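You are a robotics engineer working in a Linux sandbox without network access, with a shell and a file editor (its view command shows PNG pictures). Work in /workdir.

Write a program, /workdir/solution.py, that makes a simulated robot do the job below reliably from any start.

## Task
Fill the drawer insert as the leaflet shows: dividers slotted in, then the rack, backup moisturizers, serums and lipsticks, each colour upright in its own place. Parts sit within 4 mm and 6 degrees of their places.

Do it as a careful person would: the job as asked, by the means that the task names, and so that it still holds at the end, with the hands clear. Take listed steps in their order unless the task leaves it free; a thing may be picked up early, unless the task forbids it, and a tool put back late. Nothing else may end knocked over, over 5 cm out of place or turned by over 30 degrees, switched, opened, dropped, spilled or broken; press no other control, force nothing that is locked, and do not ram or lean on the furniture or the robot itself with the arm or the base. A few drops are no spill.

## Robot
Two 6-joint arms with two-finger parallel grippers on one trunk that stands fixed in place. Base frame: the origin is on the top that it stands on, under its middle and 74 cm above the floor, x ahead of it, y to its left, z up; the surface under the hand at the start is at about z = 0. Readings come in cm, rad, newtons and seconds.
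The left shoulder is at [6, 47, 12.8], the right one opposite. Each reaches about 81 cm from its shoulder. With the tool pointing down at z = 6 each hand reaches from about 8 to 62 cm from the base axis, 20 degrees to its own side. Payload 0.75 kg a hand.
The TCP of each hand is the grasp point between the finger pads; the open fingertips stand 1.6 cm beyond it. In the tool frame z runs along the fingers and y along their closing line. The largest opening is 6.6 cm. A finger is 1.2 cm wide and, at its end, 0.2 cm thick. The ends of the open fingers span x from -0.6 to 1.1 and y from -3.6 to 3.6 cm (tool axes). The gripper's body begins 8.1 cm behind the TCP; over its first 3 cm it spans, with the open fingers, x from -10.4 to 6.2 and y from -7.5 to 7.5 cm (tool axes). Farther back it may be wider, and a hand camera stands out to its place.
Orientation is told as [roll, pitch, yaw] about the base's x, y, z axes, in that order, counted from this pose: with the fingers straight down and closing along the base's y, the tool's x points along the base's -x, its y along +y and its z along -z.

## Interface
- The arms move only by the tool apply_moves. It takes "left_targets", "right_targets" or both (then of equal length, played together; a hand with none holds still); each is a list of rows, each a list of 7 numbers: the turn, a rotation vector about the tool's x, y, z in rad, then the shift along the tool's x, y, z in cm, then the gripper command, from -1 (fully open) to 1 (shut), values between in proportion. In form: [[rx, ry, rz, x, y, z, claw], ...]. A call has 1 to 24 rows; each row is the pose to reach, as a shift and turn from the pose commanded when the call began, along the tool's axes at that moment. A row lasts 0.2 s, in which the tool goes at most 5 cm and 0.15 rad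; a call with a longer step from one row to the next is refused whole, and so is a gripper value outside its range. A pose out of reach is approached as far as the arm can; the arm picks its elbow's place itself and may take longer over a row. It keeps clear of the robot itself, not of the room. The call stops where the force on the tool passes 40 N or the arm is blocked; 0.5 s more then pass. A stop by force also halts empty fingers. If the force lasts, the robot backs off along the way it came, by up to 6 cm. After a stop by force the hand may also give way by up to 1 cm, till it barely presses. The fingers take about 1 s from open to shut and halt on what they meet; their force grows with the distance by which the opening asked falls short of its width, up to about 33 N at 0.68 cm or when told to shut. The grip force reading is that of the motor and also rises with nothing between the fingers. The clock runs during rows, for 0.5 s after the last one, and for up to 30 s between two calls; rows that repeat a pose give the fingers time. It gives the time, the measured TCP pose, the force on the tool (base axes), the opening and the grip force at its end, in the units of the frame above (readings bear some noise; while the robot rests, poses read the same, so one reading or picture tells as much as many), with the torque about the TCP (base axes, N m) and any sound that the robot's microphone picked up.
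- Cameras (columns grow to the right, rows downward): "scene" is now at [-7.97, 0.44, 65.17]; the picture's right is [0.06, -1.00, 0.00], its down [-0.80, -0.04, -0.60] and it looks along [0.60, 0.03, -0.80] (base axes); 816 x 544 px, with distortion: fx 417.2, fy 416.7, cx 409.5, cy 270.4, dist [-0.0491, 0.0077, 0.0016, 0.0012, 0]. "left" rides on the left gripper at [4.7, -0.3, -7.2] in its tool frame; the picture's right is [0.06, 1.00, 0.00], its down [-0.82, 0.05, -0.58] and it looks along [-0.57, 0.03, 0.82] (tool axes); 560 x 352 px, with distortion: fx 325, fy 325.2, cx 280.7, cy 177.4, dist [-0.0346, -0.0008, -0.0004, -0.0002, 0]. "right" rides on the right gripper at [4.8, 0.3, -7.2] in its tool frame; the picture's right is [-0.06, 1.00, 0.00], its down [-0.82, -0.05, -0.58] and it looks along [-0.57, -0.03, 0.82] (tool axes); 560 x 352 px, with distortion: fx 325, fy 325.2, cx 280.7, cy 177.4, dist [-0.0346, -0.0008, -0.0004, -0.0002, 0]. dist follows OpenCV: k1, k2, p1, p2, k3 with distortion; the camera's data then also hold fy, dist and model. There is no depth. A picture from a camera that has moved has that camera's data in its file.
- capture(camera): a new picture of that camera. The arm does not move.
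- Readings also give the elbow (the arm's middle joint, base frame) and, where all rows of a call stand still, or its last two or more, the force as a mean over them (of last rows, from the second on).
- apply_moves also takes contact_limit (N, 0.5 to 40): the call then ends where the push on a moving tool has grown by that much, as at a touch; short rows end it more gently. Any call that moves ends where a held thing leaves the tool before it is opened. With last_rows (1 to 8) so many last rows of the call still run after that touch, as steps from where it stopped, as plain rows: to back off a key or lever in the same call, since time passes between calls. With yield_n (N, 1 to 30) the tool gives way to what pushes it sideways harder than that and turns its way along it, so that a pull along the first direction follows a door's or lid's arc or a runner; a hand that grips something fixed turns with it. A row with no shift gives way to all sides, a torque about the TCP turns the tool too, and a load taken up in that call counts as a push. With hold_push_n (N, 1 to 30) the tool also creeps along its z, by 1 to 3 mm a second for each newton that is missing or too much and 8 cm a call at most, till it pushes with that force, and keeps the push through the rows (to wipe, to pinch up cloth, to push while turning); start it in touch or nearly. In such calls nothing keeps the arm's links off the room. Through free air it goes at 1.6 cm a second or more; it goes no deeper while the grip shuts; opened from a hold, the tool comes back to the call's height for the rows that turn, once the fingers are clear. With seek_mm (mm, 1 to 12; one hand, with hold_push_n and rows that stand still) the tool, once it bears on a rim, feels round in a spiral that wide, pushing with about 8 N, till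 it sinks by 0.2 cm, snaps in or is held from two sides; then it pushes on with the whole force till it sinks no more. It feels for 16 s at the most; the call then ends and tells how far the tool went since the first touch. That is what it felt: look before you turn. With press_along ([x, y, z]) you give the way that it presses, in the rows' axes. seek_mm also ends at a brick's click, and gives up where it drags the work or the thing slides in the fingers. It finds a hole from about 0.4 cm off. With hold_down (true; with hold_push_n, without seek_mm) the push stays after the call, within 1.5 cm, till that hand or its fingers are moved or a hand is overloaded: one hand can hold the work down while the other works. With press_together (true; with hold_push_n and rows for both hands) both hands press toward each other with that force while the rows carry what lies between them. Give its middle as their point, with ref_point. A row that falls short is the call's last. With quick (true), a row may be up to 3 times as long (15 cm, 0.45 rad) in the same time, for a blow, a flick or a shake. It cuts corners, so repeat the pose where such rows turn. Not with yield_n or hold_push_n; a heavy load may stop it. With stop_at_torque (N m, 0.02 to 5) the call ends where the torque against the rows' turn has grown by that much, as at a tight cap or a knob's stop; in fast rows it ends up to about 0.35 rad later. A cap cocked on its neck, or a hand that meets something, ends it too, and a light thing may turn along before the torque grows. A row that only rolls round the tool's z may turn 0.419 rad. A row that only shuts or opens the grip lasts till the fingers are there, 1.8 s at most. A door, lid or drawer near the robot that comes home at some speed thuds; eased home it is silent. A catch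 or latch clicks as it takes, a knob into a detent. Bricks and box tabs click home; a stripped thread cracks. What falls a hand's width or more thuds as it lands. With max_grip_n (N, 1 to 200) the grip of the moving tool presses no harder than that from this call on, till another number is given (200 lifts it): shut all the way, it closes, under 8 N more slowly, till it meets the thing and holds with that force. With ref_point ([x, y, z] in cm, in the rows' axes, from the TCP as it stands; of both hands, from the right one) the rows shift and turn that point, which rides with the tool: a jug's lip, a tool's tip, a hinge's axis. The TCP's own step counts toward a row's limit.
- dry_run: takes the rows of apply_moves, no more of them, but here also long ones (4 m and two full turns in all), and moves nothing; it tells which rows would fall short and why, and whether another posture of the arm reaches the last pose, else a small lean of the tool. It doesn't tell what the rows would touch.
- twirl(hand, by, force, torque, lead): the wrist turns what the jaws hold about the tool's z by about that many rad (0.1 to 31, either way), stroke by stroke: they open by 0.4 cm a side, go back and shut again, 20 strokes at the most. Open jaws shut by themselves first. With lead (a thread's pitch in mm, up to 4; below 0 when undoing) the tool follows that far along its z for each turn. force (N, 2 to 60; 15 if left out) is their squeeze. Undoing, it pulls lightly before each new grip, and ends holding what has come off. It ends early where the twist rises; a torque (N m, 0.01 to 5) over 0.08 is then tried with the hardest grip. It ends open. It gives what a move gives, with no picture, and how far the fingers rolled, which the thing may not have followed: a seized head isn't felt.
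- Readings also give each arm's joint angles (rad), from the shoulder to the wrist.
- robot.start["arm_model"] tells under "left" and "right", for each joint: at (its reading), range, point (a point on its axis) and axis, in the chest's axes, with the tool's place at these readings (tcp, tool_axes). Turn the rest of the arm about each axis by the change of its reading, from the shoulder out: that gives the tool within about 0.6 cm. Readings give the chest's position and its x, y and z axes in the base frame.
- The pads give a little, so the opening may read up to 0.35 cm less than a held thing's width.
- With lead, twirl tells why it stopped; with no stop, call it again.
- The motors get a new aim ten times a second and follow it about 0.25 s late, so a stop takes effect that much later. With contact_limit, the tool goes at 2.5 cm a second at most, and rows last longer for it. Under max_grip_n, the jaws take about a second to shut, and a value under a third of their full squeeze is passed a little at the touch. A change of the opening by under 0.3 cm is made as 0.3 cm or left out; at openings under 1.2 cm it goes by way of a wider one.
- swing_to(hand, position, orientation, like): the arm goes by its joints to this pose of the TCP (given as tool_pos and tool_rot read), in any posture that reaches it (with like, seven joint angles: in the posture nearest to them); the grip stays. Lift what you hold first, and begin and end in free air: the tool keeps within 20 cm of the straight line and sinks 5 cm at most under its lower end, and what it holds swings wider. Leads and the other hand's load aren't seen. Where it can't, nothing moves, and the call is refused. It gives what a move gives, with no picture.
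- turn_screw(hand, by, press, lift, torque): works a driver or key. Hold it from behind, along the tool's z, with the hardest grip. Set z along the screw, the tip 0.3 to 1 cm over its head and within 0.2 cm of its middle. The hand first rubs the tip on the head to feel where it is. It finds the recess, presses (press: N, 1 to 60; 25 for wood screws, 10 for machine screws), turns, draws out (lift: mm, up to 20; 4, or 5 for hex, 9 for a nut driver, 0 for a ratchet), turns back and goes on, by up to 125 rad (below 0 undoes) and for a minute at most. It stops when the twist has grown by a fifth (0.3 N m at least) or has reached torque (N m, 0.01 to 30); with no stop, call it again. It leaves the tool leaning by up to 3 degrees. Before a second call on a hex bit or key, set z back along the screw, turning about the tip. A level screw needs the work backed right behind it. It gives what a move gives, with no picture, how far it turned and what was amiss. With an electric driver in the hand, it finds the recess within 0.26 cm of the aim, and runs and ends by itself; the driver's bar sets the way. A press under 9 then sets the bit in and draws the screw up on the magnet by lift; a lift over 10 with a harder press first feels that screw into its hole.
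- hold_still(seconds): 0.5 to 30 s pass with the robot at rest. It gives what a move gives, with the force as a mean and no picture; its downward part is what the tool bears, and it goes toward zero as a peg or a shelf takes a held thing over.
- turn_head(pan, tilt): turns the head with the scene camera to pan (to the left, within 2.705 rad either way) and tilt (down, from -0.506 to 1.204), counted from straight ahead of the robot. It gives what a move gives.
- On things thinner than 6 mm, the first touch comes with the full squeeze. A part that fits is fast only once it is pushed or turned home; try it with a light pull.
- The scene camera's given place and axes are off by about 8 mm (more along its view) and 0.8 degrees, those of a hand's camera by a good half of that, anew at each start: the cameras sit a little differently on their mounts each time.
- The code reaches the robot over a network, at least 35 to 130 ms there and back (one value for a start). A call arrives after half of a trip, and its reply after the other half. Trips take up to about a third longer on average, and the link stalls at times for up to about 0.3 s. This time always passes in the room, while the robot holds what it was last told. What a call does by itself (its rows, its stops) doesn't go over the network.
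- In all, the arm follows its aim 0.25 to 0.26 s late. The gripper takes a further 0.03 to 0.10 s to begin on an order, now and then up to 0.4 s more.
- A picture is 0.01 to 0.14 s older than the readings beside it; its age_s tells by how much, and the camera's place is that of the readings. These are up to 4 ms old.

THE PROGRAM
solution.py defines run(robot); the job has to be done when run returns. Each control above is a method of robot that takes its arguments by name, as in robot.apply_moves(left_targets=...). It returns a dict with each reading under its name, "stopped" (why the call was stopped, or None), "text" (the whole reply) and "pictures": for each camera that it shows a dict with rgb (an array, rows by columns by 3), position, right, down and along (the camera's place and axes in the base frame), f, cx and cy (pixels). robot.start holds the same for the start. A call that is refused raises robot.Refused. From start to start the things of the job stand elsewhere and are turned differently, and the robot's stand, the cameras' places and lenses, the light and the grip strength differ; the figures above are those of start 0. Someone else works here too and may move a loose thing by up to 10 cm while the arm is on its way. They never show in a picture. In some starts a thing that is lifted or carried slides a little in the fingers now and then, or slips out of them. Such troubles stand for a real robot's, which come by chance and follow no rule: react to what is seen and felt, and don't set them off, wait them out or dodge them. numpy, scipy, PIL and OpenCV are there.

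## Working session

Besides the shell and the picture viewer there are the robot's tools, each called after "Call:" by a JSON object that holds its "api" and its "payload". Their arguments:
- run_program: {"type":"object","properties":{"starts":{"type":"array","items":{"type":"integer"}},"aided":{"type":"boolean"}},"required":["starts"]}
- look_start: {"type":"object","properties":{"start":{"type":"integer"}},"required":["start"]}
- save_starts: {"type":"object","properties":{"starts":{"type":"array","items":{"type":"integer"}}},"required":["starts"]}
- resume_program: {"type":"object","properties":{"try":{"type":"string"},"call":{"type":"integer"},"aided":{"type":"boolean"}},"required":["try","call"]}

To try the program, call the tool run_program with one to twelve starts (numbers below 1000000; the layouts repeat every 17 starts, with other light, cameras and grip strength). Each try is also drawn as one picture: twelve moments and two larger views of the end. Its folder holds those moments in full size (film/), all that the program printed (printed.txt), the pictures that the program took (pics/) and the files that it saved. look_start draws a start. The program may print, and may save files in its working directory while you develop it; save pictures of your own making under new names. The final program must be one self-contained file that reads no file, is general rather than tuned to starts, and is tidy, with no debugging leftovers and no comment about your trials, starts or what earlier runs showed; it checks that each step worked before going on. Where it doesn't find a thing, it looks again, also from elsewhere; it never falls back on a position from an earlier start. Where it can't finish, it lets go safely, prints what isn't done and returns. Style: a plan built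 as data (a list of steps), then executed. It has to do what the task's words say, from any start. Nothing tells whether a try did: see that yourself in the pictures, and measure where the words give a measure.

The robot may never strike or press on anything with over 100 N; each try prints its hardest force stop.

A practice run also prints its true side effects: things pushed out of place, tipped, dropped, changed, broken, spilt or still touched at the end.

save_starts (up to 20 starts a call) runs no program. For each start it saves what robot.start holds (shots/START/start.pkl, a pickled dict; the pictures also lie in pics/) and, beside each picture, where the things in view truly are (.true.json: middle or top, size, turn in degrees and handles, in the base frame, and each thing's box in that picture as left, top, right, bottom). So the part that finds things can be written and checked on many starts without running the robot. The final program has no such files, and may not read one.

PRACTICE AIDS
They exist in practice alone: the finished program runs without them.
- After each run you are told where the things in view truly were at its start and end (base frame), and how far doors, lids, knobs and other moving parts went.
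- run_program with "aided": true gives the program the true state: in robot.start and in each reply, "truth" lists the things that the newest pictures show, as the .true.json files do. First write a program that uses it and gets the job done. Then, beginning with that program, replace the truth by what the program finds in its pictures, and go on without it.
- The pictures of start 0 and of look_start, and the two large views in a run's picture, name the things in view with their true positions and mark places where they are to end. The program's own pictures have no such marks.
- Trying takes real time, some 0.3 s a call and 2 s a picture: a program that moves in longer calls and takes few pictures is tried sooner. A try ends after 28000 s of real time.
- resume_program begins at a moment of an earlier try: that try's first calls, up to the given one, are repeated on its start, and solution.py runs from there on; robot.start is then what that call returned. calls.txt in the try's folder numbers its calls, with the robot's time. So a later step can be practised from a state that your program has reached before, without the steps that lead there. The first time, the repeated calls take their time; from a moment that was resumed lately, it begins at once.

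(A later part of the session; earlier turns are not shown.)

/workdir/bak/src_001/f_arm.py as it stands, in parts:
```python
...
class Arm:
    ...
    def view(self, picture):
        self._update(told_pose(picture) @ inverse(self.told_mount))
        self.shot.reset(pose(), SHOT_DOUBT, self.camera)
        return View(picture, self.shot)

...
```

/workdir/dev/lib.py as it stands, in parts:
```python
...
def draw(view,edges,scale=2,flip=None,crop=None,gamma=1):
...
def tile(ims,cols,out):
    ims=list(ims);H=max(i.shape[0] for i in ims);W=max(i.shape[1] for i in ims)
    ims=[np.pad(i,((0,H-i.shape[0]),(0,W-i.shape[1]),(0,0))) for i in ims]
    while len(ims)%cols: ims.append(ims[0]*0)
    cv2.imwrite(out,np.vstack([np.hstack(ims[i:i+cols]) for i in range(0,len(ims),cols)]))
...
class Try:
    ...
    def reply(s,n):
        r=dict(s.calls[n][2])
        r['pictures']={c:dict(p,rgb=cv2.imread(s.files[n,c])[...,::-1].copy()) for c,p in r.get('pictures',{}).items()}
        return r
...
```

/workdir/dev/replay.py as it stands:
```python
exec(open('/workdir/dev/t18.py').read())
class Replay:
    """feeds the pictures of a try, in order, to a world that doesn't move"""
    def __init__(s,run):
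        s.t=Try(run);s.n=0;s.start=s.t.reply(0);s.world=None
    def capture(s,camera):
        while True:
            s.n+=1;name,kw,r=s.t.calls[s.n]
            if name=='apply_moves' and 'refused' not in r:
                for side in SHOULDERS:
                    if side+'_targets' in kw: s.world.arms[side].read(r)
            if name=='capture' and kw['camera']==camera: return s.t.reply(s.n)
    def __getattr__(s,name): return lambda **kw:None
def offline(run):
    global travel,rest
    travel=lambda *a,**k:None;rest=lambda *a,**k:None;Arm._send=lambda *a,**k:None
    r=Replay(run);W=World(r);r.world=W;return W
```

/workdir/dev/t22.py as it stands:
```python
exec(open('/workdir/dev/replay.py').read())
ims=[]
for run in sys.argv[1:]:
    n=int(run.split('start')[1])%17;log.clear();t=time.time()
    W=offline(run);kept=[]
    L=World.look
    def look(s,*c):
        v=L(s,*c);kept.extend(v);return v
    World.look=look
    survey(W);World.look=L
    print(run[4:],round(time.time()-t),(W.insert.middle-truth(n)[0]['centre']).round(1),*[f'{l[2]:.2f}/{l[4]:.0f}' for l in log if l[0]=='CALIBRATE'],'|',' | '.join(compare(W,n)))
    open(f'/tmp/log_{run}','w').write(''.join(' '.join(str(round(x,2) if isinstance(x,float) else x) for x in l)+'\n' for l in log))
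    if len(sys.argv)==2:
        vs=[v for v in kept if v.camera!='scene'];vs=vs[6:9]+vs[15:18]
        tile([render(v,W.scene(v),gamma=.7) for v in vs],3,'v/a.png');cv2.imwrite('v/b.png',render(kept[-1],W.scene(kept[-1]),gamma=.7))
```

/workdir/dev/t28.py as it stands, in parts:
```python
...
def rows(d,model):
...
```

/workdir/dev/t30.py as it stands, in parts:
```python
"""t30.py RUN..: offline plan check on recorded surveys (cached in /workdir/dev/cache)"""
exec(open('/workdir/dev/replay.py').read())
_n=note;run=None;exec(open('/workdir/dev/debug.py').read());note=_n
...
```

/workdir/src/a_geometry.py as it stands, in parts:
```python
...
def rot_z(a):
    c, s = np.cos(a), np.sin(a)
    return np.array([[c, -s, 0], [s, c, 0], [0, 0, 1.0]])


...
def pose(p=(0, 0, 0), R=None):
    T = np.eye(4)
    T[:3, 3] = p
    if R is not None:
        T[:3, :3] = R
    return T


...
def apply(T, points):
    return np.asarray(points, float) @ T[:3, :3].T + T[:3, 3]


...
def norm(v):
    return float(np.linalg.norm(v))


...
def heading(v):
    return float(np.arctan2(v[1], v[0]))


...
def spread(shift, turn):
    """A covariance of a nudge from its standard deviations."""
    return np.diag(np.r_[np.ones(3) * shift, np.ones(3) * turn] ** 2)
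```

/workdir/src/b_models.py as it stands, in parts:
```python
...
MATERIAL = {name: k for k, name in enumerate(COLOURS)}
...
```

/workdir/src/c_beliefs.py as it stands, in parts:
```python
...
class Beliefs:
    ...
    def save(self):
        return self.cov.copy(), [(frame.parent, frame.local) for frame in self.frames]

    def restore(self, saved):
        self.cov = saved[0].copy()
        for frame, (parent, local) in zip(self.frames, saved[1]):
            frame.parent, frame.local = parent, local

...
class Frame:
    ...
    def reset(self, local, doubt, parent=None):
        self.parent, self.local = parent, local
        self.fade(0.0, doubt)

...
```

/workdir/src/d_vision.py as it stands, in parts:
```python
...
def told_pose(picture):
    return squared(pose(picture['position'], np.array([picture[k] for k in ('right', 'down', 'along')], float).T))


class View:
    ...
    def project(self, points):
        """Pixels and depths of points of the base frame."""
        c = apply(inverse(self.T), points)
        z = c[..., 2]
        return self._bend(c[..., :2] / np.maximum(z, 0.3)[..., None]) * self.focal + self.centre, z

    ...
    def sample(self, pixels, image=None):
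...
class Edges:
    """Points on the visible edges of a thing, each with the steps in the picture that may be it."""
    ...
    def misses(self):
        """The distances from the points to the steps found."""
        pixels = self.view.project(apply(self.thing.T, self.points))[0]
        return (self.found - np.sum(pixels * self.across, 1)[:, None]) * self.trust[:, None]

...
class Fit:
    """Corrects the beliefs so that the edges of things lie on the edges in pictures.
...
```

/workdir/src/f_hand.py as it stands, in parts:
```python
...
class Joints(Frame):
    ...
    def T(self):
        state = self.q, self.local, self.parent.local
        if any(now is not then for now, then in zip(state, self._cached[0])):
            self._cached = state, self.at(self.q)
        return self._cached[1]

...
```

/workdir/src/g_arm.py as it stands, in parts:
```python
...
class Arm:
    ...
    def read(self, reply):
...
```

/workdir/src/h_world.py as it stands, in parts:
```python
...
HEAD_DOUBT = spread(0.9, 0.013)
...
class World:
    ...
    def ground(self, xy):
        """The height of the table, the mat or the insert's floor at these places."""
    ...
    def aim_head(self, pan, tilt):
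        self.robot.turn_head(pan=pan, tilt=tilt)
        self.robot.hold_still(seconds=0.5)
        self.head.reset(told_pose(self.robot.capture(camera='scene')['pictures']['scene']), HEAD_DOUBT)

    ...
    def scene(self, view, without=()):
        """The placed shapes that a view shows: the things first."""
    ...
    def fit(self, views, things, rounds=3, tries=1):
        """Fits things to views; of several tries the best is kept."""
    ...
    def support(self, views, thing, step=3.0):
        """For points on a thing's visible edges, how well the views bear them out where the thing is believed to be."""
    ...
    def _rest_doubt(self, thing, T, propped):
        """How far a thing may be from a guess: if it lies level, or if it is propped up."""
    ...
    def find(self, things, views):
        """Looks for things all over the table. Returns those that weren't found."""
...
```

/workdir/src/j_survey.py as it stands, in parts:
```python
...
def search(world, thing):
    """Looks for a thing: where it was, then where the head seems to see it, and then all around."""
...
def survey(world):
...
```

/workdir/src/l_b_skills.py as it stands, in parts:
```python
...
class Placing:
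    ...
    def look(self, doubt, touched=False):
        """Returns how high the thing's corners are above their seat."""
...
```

View /workdir/v/a.png

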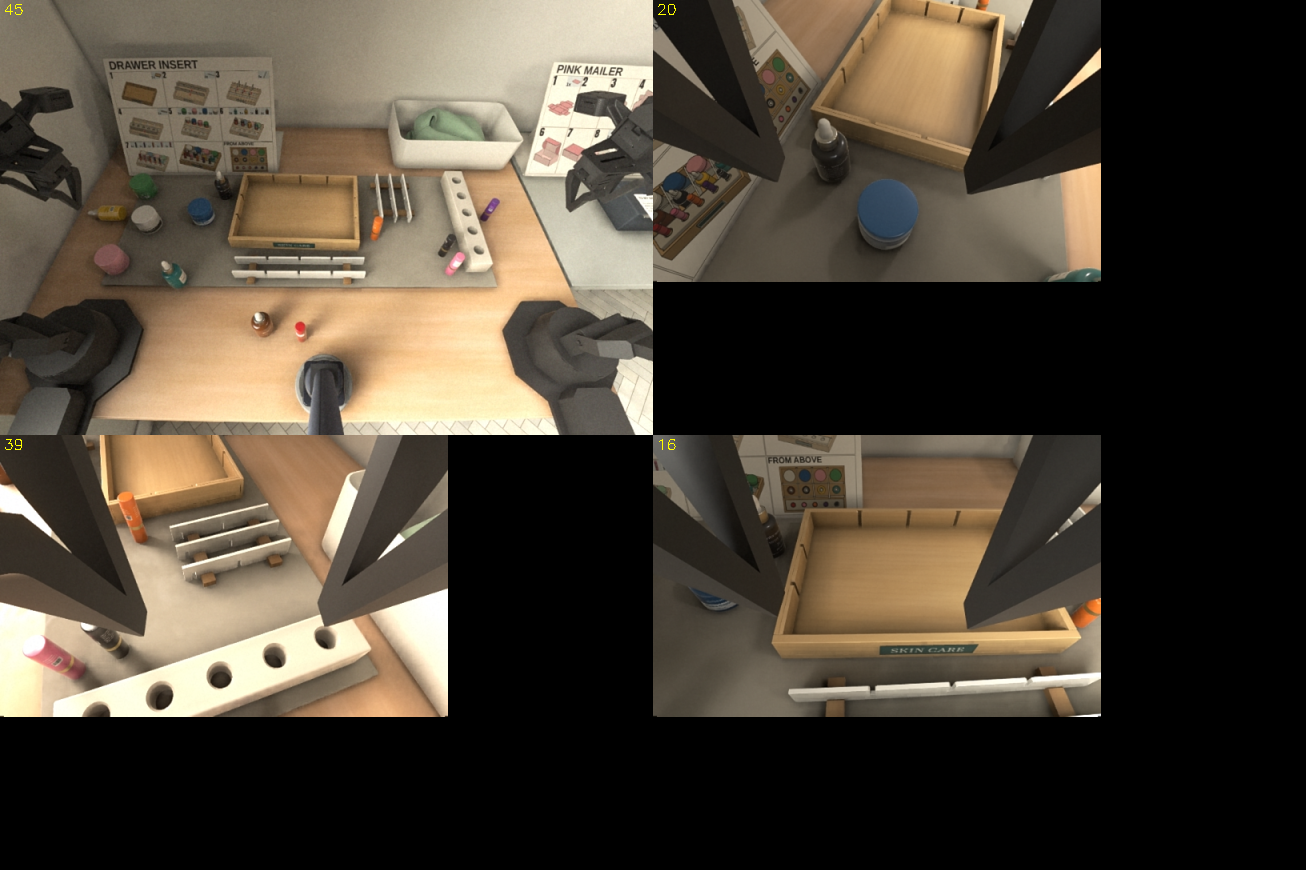

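```bash
cd /workdir && export OMP_NUM_THREADS=1 && cat >> dev/t18.py <<'E'
def checkpoint(*a): pass
def report(*a): pass
E
sed -i 's/^ims=\[\]$/ims=[];search=lambda *a:None;Arm.can_follow=lambda *a:True/' dev/t22.py
(python3 dev/t22.py 010_start2 010_start1 > /tmp/o1 2>&1 &  python3 dev/t22.py 009_start29 009_start18 >/tmp/o2 2>&1; wait; cat /tmp/o1 /tmp/o2 | cut -c1-600); grep -v -E "lipstick|serum|jar" /tmp/log_010_start2 | cut -c1-150 | head -40
```

```text
start2 38 [-0.5 -0.1 -0.4] 0.47/2 0.54/4 0.42/2 0.63/4 0.58/4 0.70/4 | long divider off [-3.  -0.1 -0. ] tilt 0/0 yaw 0 | short divider MISSING | white jar MISSING | yellow serum MISSING | rack MISSING | long holder MISSING | short holder MISSING | orange lipstick MISSING
start1 40 [-0.6 -0.1 -0.1] 0.72/3 0.87/2 0.76/2 0.82/3 0.82/3 0.79/2 | black lipstick MISSING
start29 41 [-0.1 -0.2  0.1] 0.66/2 0.80/2 0.72/2 0.60/2 0.71/2 0.60/3 | short divider off [ -8.6 -22.5  -0. ] tilt 0/0 yaw 1 | short divider off [ -8.6 -19.   -0. ] tilt 0/0 yaw 1 | short divider off [ -8.6 -15.5  -0. ] tilt 0/0 yaw 1 | white jar off [ 12.4 -76.9   0.1] tilt 0/0 yaw 0 | rack MISSING | short holder MISSING
start18 40 [-0.3 -0.1 -0.1] 0.65/3 0.84/2 0.75/2 0.83/2 0.80/3 0.77/3 | black lipstick MISSING
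mat [34.901  5.663] 0.68
insert [41.387  6.435  2.787] [40.844  5.832  2.641] 1.0 -3.12 0.66 338 645.87
insert [43.475  6.637  2.787] [42.287  8.462  2.927] 1.0 1.57 0.41 265 460.02
insert [46.113  6.165  2.787] [45.585  9.047  2.566] 1.0 1.56 0.4 288 481.09
insert [40.814  5.832  2.642] [40.259  5.991  2.474] 1.0 -0.01 0.65 391 682.53
insert True [40.259  5.991  2.474] tilt 3 sup 0.65 n 391 gain 1.25 [341. 315. 175. 168.]
rack [ 36.203 -33.59    2.975] [ 37.431 -34.011   2.974] 1.0 -3.14 0.9 142 98.32
rack [ 32.231 -34.015   2.967] [ 32.603 -33.961   2.891] 1.0 -3.13 0.67 134 69.82
rack [ 42.631 -34.007   2.982] [ 43.068 -34.042   2.908] 1.0 -3.13 0.75 100 61.97
rack True [ 37.431 -34.011   2.974] tilt 0 sup 0.90 n 142 gain 0.70 [115.  70.  64.]
long holder [ 37.757 -15.574   2.3  ] [ 37.991 -15.441   2.349] 1.0 0.02 0.36 208 1.24
long holder [ 37.991 -15.441   2.349] [ 38.01  -15.474   2.37 ] 1.0 0.06 0.36 203 4.2
long holder False [0.  0.  1.4] tilt 0 sup 0.36 n 208 gain 0.02 [6. 2.]
long divider 1 [22.501  5.541  2.3  ] [22.15   5.674  2.3  ] 1.0 -1.57 0.85 124 7.68
long divider 1 [22.471  3.632  2.3  ] [22.143  5.37   2.3  ] 1.0 1.57 0.82 127 6.98
long divider 1 [22.894 40.05   2.3  ] [21.931 40.814  2.28 ] 1.0 1.29 0.16 104 -1.43
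long divider 1 True [22.15   5.674  2.3  ] tilt 0 sup 0.85 n 124 gain 0.16 [63. 57. -4.]
long divider 2 [26.227  6.062  2.3  ] [25.569  5.729  2.299] 1.0 1.57 0.85 120 -5.13
long divider 2 [22.553 40.559  2.3  ] [21.819 40.465  2.301] 1.0 1.37 0.2 108 4.56
long divider 2 False [0.  0.  1.4] tilt 0 sup 0.85 n 120 gain -0.11 [ 2. -8.]
CALIBRATE left 0.47 576 2.01 [-0.    -0.002 -0.001  0.03   0.005  0.014]
CALIBRATE left 0.54 634 3.57 [ 0.001 -0.005 -0.001  0.039  0.022  0.022]
CALIBRATE left 0.42 470 2.08 [-0.001 -0.004 -0.001  0.032  0.022  0.013]
CALIBRATE right 0.63 648 3.81 [-0.005 -0.003 -0.003  0.07   0.009 -0.024]
CALIBRATE right 0.58 659 4.15 [-0.005 -0.007 -0.004  0.063  0.012 -0.024]
CALIBRATE right 0.7 495 4.44 [-0.008 -0.008 -0.002  0.049  0.009 -0.036]
WAY insert [1742.7 1216.6]
mat [34.608  5.394] 0.71
rack [ 35.36  -34.796   2.975] [ 36.324 -34.237   2.986] 1.0 3.14 0.42 873 148.44
rack [ 31.124 -34.219   3.006] [ 30.    -33.98    4.007] 1.0 -3.08 0.32 786 119.51
rack [ 41.524 -34.256   2.966] [ 41.187 -34.097   3.248] 1.0 -3.12 0.36 828 70.18
rack [ 36.324 -34.237   2.986] [ 36.058 -33.997   3.248] 1.0 -3.12 0.41 858 156.19
rack False [ 36.464 -34.753   2.976] tilt 0 sup 0.42 n 873 gain 0.36 [153. 127.  64.  53.]
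long holder [ 35.253 -33.267   2.3  ] [ 35.725 -33.313   2.297] 1.0 0.0 0.19 1261 131.54
long holder [ 35.725 -33.313   2.297] [ 35.948 -34.496   2.64 ] 0.99 -0.12 0.19 1177 71.71
long holder False [0.  0.  1.4] tilt 0 sup 0.19 n 1261 gain 0.56 [ -98. -114.]
short holder [ 34.865 -30.389   2.3  ] [ 35.223 -28.605   2.299] 1.0 -1.59 0.1 1090 -49.05
short holder [ 35.223 -28.605   2.299] [ 35.128 -28.274   2.797] 0.97 -1.35 0.12 965 -19.6
short holder False [0.  0.  1.4] tilt 0 sup 0.10 n 1090 gain -0.21 [-15. -43.]
long divider 2 [ 35.478 -34.686   2.3  ] [ 36.375 -33.131   2.305] 1.0 3.13 0.32 763 57.37
```

```bash
cd /workdir && export OMP_NUM_THREADS=1 && cat > dev/t31.py <<'E'
exec(open('/workdir/dev/replay.py').read())
W=offline(sys.argv[1]);W.aim_head(0,0);vs=W.look('scene');v=vs[0]
W.find([W.mat,W.insert],vs)
for l in log: print(*[round(x,2) if isinstance(x,float) else x for x in l])
def pic():
    e=Edges(v,W.insert,W.scene(v),3);e.search(4);print(e.support().mean(),W.insert.middle,W.insert.T[2,:3]);return draw(v,[e],4,crop=(270,200,480,325))
ims=[pic()]
before=W.beliefs.save();T=W.insert.T
for seed in range(6):
    W.beliefs.restore(before);W.head.reset(told_pose(W.robot.t.reply(5)['pictures']['scene']),HEAD_DOUBT)
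    W.insert.reset(pose(np.r_[T[:2,3],.9],rot_z(heading(T[:3,0]))),spread((.4,.4,.03),(.004,.004,.03)))
    f=Fit(W.beliefs,[(v,W.insert)],W.scene,4,seed);print(f.support(),norm(f.moved),W.insert.middle,W.head.T[:3,3])
ims.append(pic())
tile(ims,2,'v/a.png')
E
python3 dev/t31.py 010_start2
```

```text
mat [34.901  5.663] 0.68
insert [41.387  6.435  2.787] [40.844  5.832  2.641] 1.0 -3.12 0.66 338 645.87
insert [43.475  6.637  2.787] [42.287  8.462  2.927] 1.0 1.57 0.41 265 460.02
insert [46.113  6.165  2.787] [45.585  9.047  2.566] 1.0 1.56 0.4 288 481.09
insert [40.814  5.832  2.642] [40.259  5.991  2.474] 1.0 -0.01 0.65 391 682.53
insert True [40.259  5.991  2.474] tilt 3 sup 0.65 n 391 gain 1.25 [341. 315. 175. 168.]
0.6564120675715627 [40.259  5.991  2.474] [-0.047  0.017  0.999]
(np.float64(0.7194009097625508), 383) 1.7348051992418896 [40.075  5.995  2.785] [-7.648  0.141 66.376]
(np.float64(0.722367001370884), 384) 1.7358978960490208 [40.073  5.995  2.785] [-7.635  0.142 66.371]
(np.float64(0.7202939446435145), 383) 1.739800503157883 [40.074  5.995  2.785] [-7.64   0.14  66.377]
(np.float64(0.7294388109200921), 382) 1.7620026187383617 [40.073  5.998  2.785] [-7.637  0.126 66.399]
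(np.float64(0.7185029268383819), 384) 1.7415921299032595 [40.072  5.995  2.785] [-7.634  0.138 66.378]
(np.float64(0.7196514886105935), 383) 1.7443123440552313 [40.073  5.995  2.785] [-7.636  0.139 66.38 ]
0.7248816181777343 [40.073  5.995  2.785] [0.002 0.001 1.   ]
```

View /workdir/v/a.png

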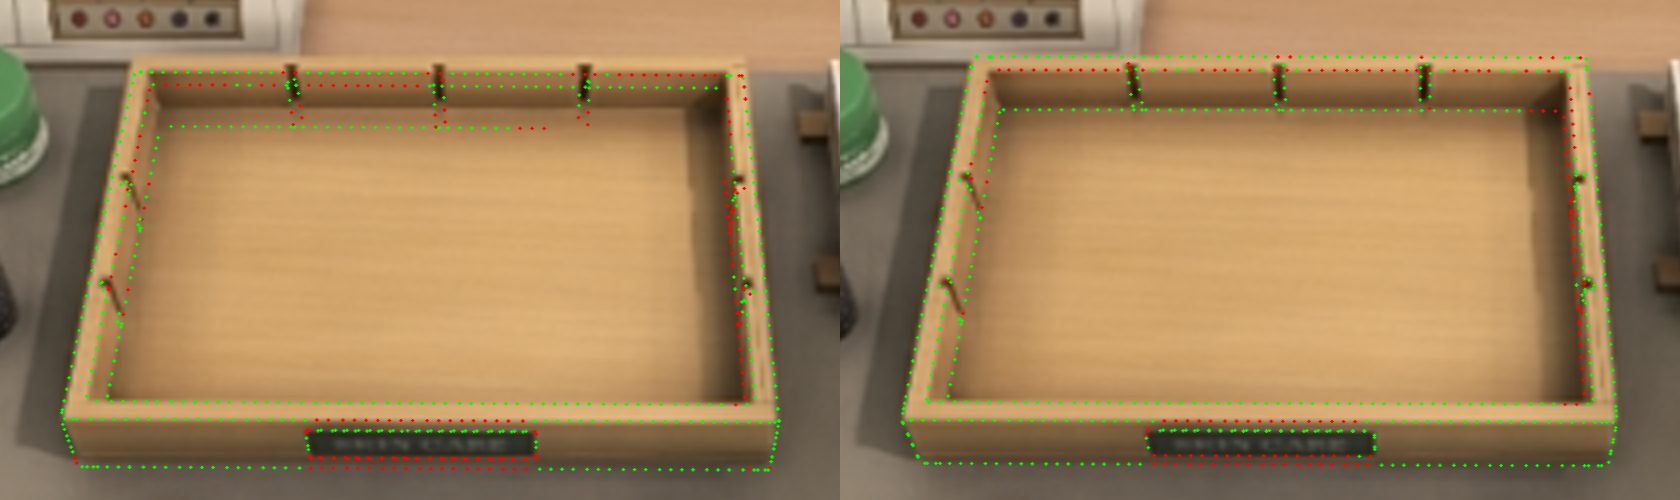

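```bash
cd /workdir && grep -v -E "lipstick|serum|blue|pink|green|long" /tmp/log_009_start29 | cut -c1-140 | head -60; grep "black lip" /tmp/log_009_start18 /tmp/log_010_start1 | cut -c1-170
```

```text
mat [34.725  5.591] 0.62
insert [38.515  8.078  2.787] [39.381  7.69   2.668] 1.0 3.13 0.74 289 996.98
insert [38.545  8.474  2.787] [39.38   7.565  2.674] 1.0 -0.04 0.78 334 1004.18
insert [45.13   4.459  2.787] [44.925  3.337  2.617] 1.0 -1.59 0.42 273 654.28
insert [39.41   7.564  2.674] [39.59   7.639  2.582] 1.0 3.13 0.74 280 994.03
insert True [39.38   7.565  2.674] tilt 1 sup 0.78 n 334 gain 1.77 [462. 426. 420. 230.]
rack [ 35.5   -32.935   2.975] [ 37.112 -33.554   2.974] 1.0 3.14 0.71 129 156.16
rack [ 31.912 -33.555   2.975] [ 32.051 -33.892   2.705] 1.0 3.13 0.62 136 111.65
rack [ 42.312 -33.554   2.972] [ 42.01  -33.393   2.912] 1.0 3.13 0.7 100 136.34
rack True [ 37.112 -33.554   2.974] tilt 0 sup 0.71 n 129 gain 1.12 [100.  81.  77.]
CALIBRATE left 0.66 842 1.98 [ 0.001 -0.003 -0.001 -0.011 -0.013  0.013]
CALIBRATE left 0.8 946 2.23 [ 0.001 -0.004 -0.001 -0.016 -0.016  0.013]
CALIBRATE left 0.72 664 1.55 [ 0.002 -0.004 -0.    -0.017 -0.016  0.015]
CALIBRATE right 0.6 687 1.96 [ 0.005  0.002 -0.    -0.03  -0.003  0.015]
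CALIBRATE right 0.71 968 2.07 [ 0.005  0.002  0.    -0.029 -0.001  0.016]
CALIBRATE right 0.6 645 3.26 [ 0.003  0.002  0.001 -0.024 -0.004  0.009]
WAY insert [3918.4 2822.2]
mat [35.595  5.117] 0.73
rack [ 35.761 -34.641   2.975] [ 36.757 -34.606   2.983] 1.0 3.14 0.41 893 321.09
rack [ 31.557 -34.599   2.99 ] [ 31.456 -34.799   3.071] 1.0 -3.13 0.33 865 197.59
rack [ 41.957 -34.614   2.975] [ 42.065 -34.545   3.156] 1.0 -3.14 0.37 782 239.83
rack [ 36.757 -34.606   2.983] [ 36.725 -34.677   3.11 ] 1.0 3.12 0.41 892 313.28
rack False [ 36.957 -34.588   2.975] tilt 0 sup 0.41 n 893 gain 0.75 [191. 176. 129.  89.]
white jar [ 35.82  -34.471   3.6  ] [ 34.535 -34.681   3.585] -0.0 -3.14 0.29 190 136.1
white jar [ 33.603 -34.447   3.6  ] [ 34.107 -34.715   3.578] -0.0 0.0 0.28 217 136.16
white jar [ 36.648 -34.528   3.375] [ 36.661 -34.388   3.381] 1.0 -0.99 0.19 260 138.86
white jar [ 46.649 -34.32    3.375] [ 47.882 -34.21    3.371] 1.0 0.16 0.37 170 124.35
white jar [ 47.882 -34.21    3.371] [ 47.959 -34.167   3.149] 0.98 0.08 0.4 145 132.35
white jar True [ 47.882 -34.21    3.371] tilt 0 sup 0.37 n 170 gain 1.49 [49. 46. 38. 36. 14.]
short holder [ 30.414 -33.086   2.3  ] [ 29.861 -32.939   2.189] 1.0 -3.08 0.16 1176 -14.53
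short holder [ 29.861 -32.939   2.189] [ 29.676 -32.809   1.232] 0.98 -2.94 0.2 686 -24.1
short holder False [0.  0.  1.4] tilt 0 sup 0.20 n 686 gain -0.13 [-14. -39.]
short divider 1 [ 36.791 -32.502   2.3  ] [ 36.48  -33.042   2.309] 1.0 -0.01 0.29 430 58.92
short divider 1 [ 35.281 -32.434   2.3  ] [ 35.547 -33.034   2.307] 1.0 3.13 0.29 448 61.06
short divider 1 [ 35.278 -35.491   2.3  ] [ 35.07  -36.592   2.298] 1.0 3.13 0.42 322 51.18
short divider 1 [ 35.07  -36.592   2.298] [ 34.743 -36.769   2.292] 1.0 -0.01 0.46 352 42.77
short divider 1 [ 34.743 -36.769   2.292] [ 35.28  -36.967   3.3  ] 1.0 -0.1 0.27 353 39.33
short divider 1 True [ 34.743 -36.769   2.292] tilt 0 sup 0.46 n 352 gain 1.01 [69. 55. 14. 13. -6.]
short divider 2 [ 32.592 -33.662   2.3  ] [ 32.81  -33.127   2.308] 1.0 3.13 0.3 458 53.81
short divider 2 [ 34.889 -34.452   2.3  ] [ 35.758 -33.196   2.317] 1.0 3.13 0.29 444 59.84
short divider 2 [ 36.087 -34.446   2.3  ] [ 36.533 -33.171   2.319] 1.0 -0.01 0.29 427 57.81
short divider 2 [ 32.81  -33.127   2.308] [ 31.958 -33.13    2.322] 1.0 -0.01 0.31 444 51.18
short divider 2 [ 31.958 -33.13    2.322] [ 31.76  -33.155   2.636] 1.0 0.04 0.34 410 58.1
short divider 2 False [0.  0.  1.4] tilt 0 sup 0.34 n 410 gain 1.07 [28. 21. 18. 12. 11.]
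short divider 3 [ 36.217 -33.918   2.3  ] [ 36.679 -33.209   2.309] 1.0 -0.01 0.29 430 57.1
short divider 3 [ 34.836 -34.349   2.3  ] [ 35.751 -33.187   2.315] 1.0 3.13 0.29 442 59.92
short divider 3 [ 37.119 -34.012   2.3  ] [ 36.518 -33.201   2.308] 1.0 3.13 0.28 437 57.13
short divider 3 [ 36.679 -33.209   2.309] [ 36.803 -33.194   2.325] 1.0 3.12 0.28 430 56.45
short divider 3 [ 36.679 -33.209   2.309] [ 36.797 -33.234   2.523] 1.0 0.04 0.32 386 59.38
short divider 3 False [0.  0.  1.4] tilt 0 sup 0.32 n 386 gain 1.13 [17. 12. 11. 10.  7.]
WAY short divider 1 [-58.7 -46.4]
/tmp/log_009_start18:black lipstick [39.297 29.448  1.82 ] [39.368 29.492  1.828] 0.0 2.97 0.41 111 7.96
/tmp/log_009_start18:black lipstick [36.482 27.622  1.82 ] [37.407 27.153  1.816] -0.0 0.68 0.0 40 0.0
/tmp/log_009_start18:black lipstick [ 30.977 -41.609   3.715] [ 30.899 -41.673   3.718] 1.0 1.29 0.55 47 2.32
/tmp/log_009_start18:black lipstick [39.368 29.492  1.828] [39.38  29.558  1.831] 0.0 -0.17 0.36 106 7.35
/tmp/log_009_start18:black lipstick [39.368 29.492  1.828] [39.468 29.414  1.039] -0.23 2.91 0.4 62 5.59
/tmp/log_009_start18:black lipstick False [0.    0.    3.715] tilt 0 sup 0.41 n 111 gain 0.32 [15. 11.  9.  2. -5.]
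/tmp/log_010_start1:black lipstick [ 30.349 -31.719   1.82 ] [ 30.71  -31.155   1.833] 0.0 3.13 0.34 136 2.41
/tmp/log_010_start1:black lipstick [ 30.71  -31.155   1.833] [ 31.193 -31.171   1.841] 0.0 -0.0 0.33 140 1.87
/tmp/log_010_start1:black lipstick [ 30.71  -31.155   1.833] [ 30.932 -30.889   1.287] -0.02 3.13 0.38 143 -3.9
/tmp/log_010_start1:black lipstick False [0.    0.    3.715] tilt 0 sup 0.34 n 136 gain 0.06 [ 4.  3. -6.]
```

```bash
cd /workdir && export OMP_NUM_THREADS=1 && cat > dev/t32.py <<'E'
"""t32.py RUN 'thing' [x y yaw]: edges of a thing in the survey's views, after its search"""
exec(open('/workdir/dev/replay.py').read())
search=lambda *a:None;Arm.can_follow=lambda *a:True
W=offline(sys.argv[1]);name=sys.argv[2];S=World._search
class Stop(Exception): pass
def _s(s,thing,views,ev):
    S(s,thing,views,ev)
    if thing.name==name and len(views)>1: s.vs=views;s.ev=ev;raise Stop
World._search=_s
try: survey(W)
except Stop: pass
th=W.things[name];th.found=True
if len(sys.argv)>3:
    x,y,yaw=map(float,sys.argv[3:6]);T=pose((x,y,W.ground(np.array([[x,y]]))[0]),rot_z(yaw));th.reset(T,W._rest_doubt(th,T,False))
f=W.fit(W.vs,[th]);ims=[]
for e in f.edges:
    print(e.view.camera,len(e),e.support().mean().round(2));ims.append(draw(e.view,[e],1.5 if e.view.camera!='scene' else 3,crop=(520,170,800,346) if e.view.camera=='scene' else None))
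tile(ims,2,'v/a.png')
E
python3 dev/t32.py 009_start29 rack 36.8 -34.6 0
```

```text
right 306 0.27
right 269 0.46
right 183 0.26
scene 128 0.83
```

View /workdir/v/a.png

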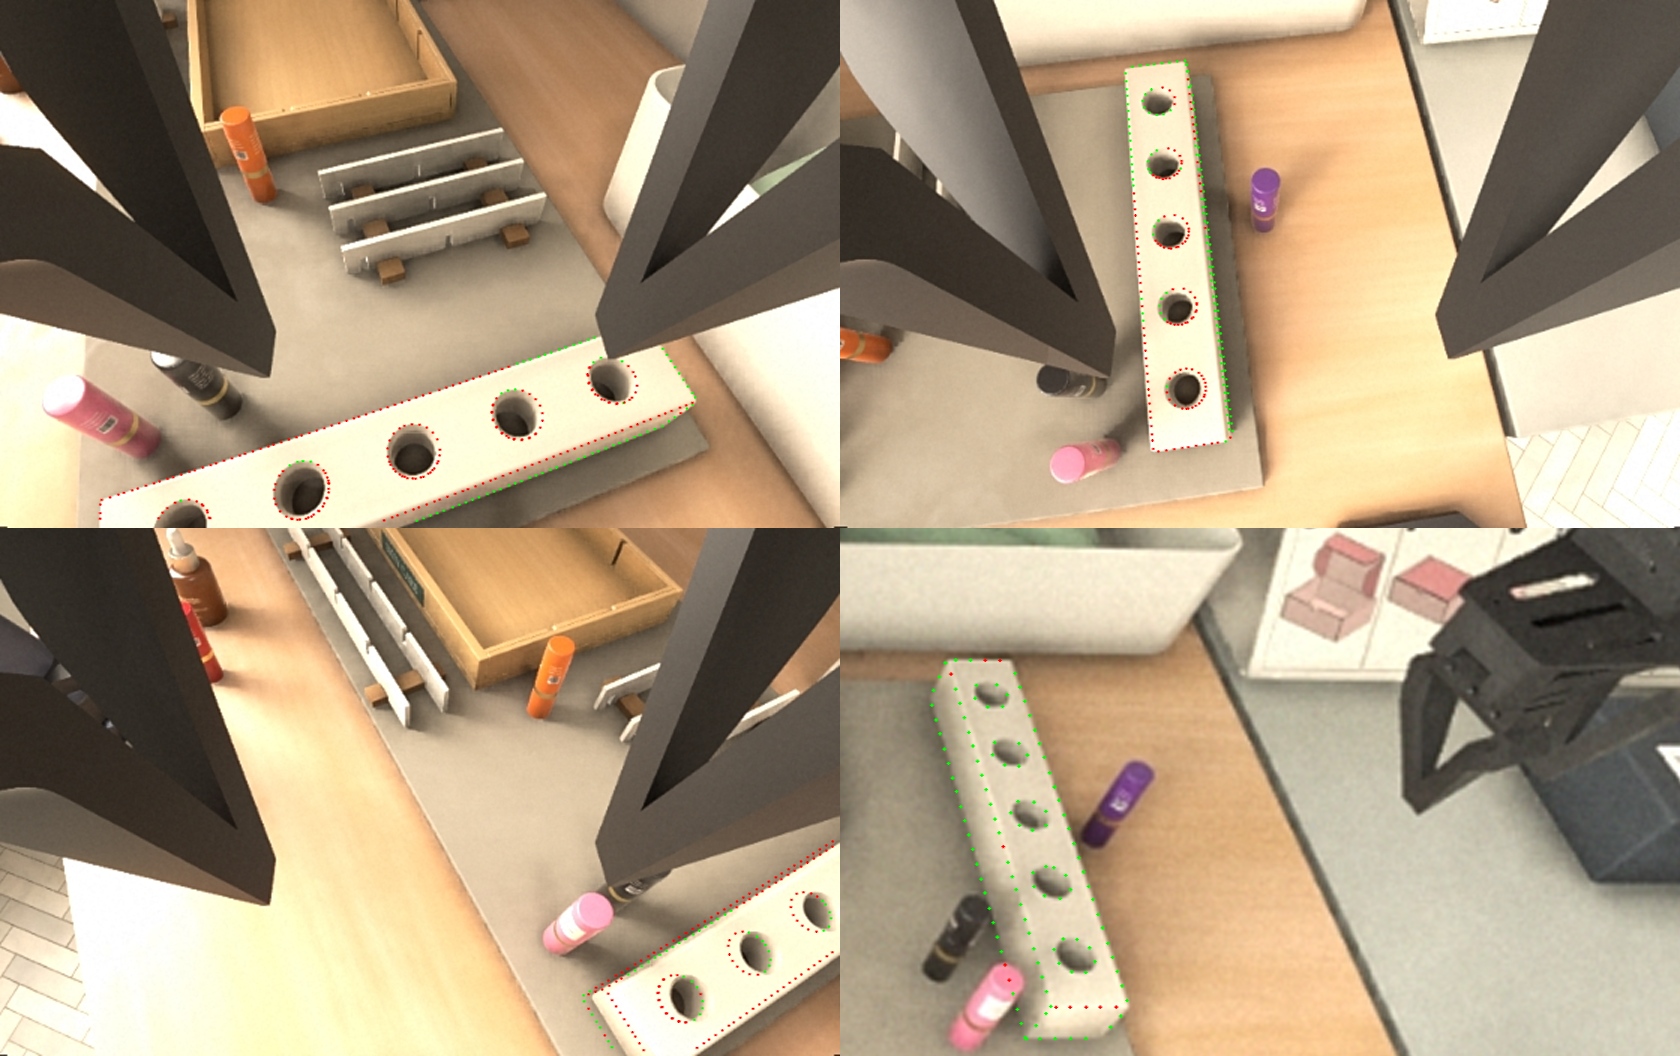

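```bash
cd /workdir && export OMP_NUM_THREADS=1 && cat > dev/t33.py <<'E'
"""edge bias towards the dark side against the bright side's level; apparent hole radius"""
exec(open('/workdir/dev/replay.py').read())
search=lambda *a:None;Arm.can_follow=lambda *a:True
S=World._search
class Stop(Exception): pass
def _s(s,thing,views,ev):
    S(s,thing,views,ev)
    if thing.name=='rack' and len(views)>1: s.vs=views;raise Stop
World._search=_s
for run in sys.argv[1:]:
    W=offline(run)
    try: survey(W)
    except Stop: pass
    th=W.rack
    if not th.found: th.found=True;T=pose((36.8,-34.6,.9));th.reset(T,W._rest_doubt(th,T,False))
    f=W.fit(W.vs,[th,W.insert],3,3);rows=[]
    for e in f.edges:
        if e.thing is not th or e.view.camera=='scene': continue
        e.search(5);k=np.argmax(e.weight*np.exp(-.5*(e.misses()/2.5)**2),1);i=np.arange(len(e));m=(e.misses()/e.trust[:,None])[i,k];w=e.weight[i,k]
        px,z=e.view.project(apply(th.T,e.points));at=px+m[:,None]*e.across
        a,b=(e.view.sample(at+s*2.5*e.across) for s in(-1,1));sg=np.sign(a.mean(1)-b.mean(1));top=np.maximum(a.mean(1),b.mean(1))
        hole=(e.sides==MATERIAL['hole']).any(1);sh=np.where(e.sides[:,1]==MATERIAL['hole'],1,-1)
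        rows.append(np.c_[m*sg,top,hole,m*sh*z/325,w][w>.05])
    r=np.concatenate(rows);o=r[r[:,2]==0];h=r[r[:,2]==1]
    print(run,'bias',*[f'{lo}:{np.median(o[k,0]):.2f}({k.sum()})' for lo,hi in((0,180),(180,215),(215,235),(235,256)) for k in[(o[:,1]>lo)&(o[:,1]<=hi)] if k.sum()>15],'| hole r',(1.2-np.percentile(h[:,3],[80,50,20])).round(2),'top',np.median(h[:,1]).round())
E
(python3 dev/t33.py 009_start{29,18,19,20,21,22} > /tmp/o1 2>&1 &  python3 dev/t33.py 009_start{23,24,26,30,32} 010_start1 >/tmp/o2 2>&1; wait; cat /tmp/o1 /tmp/o2 | cut -c1-200)
```

```text
009_start29 bias 0:0.42(95) 180:0.30(75) 215:0.35(68) 235:1.00(78) | hole r [0.92 1.07 1.17] top 237.0
009_start18 bias 0:-0.10(329) 180:0.01(111) | hole r [1.09 1.15 1.19] top 177.0
009_start19 bias 0:0.22(48) 180:0.13(176) 215:-0.02(150) 235:-0.01(59) | hole r [1.04 1.13 1.17] top 222.0
009_start20 bias 0:0.12(87) 180:0.05(143) | hole r [0.94 1.11 1.17] top 182.0
009_start21 bias 0:0.14(66) 180:0.13(128) 215:0.02(36) | hole r [1.04 1.12 1.18] top 189.0
009_start22 bias 0:0.01(94) 180:-0.03(335) | hole r [1.05 1.13 1.18] top 197.0
009_start23 bias 0:-0.18(59) 180:-0.13(338) 215:-0.04(64) | hole r [1.09 1.15 1.19] top 200.0
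009_start24 bias 0:0.27(18) 180:0.10(122) 215:0.03(112) 235:-0.16(31) | hole r [1.01 1.11 1.17] top 213.0
009_start26 bias 0:0.00(28) 180:0.10(133) 215:0.03(105) | hole r [1.06 1.14 1.19] top 217.0
009_start30 bias 0:0.20(111) 180:-0.14(272) 215:0.21(73) | hole r [1.02 1.14 1.2 ] top 203.0
009_start32 bias 0:-0.14(313) 180:0.09(22) | hole r [1.04 1.11 1.17] top 171.0
010_start1 bias 0:-0.02(351) 180:-0.04(88) | hole r [1.09 1.16 1.2 ] top 175.0
```

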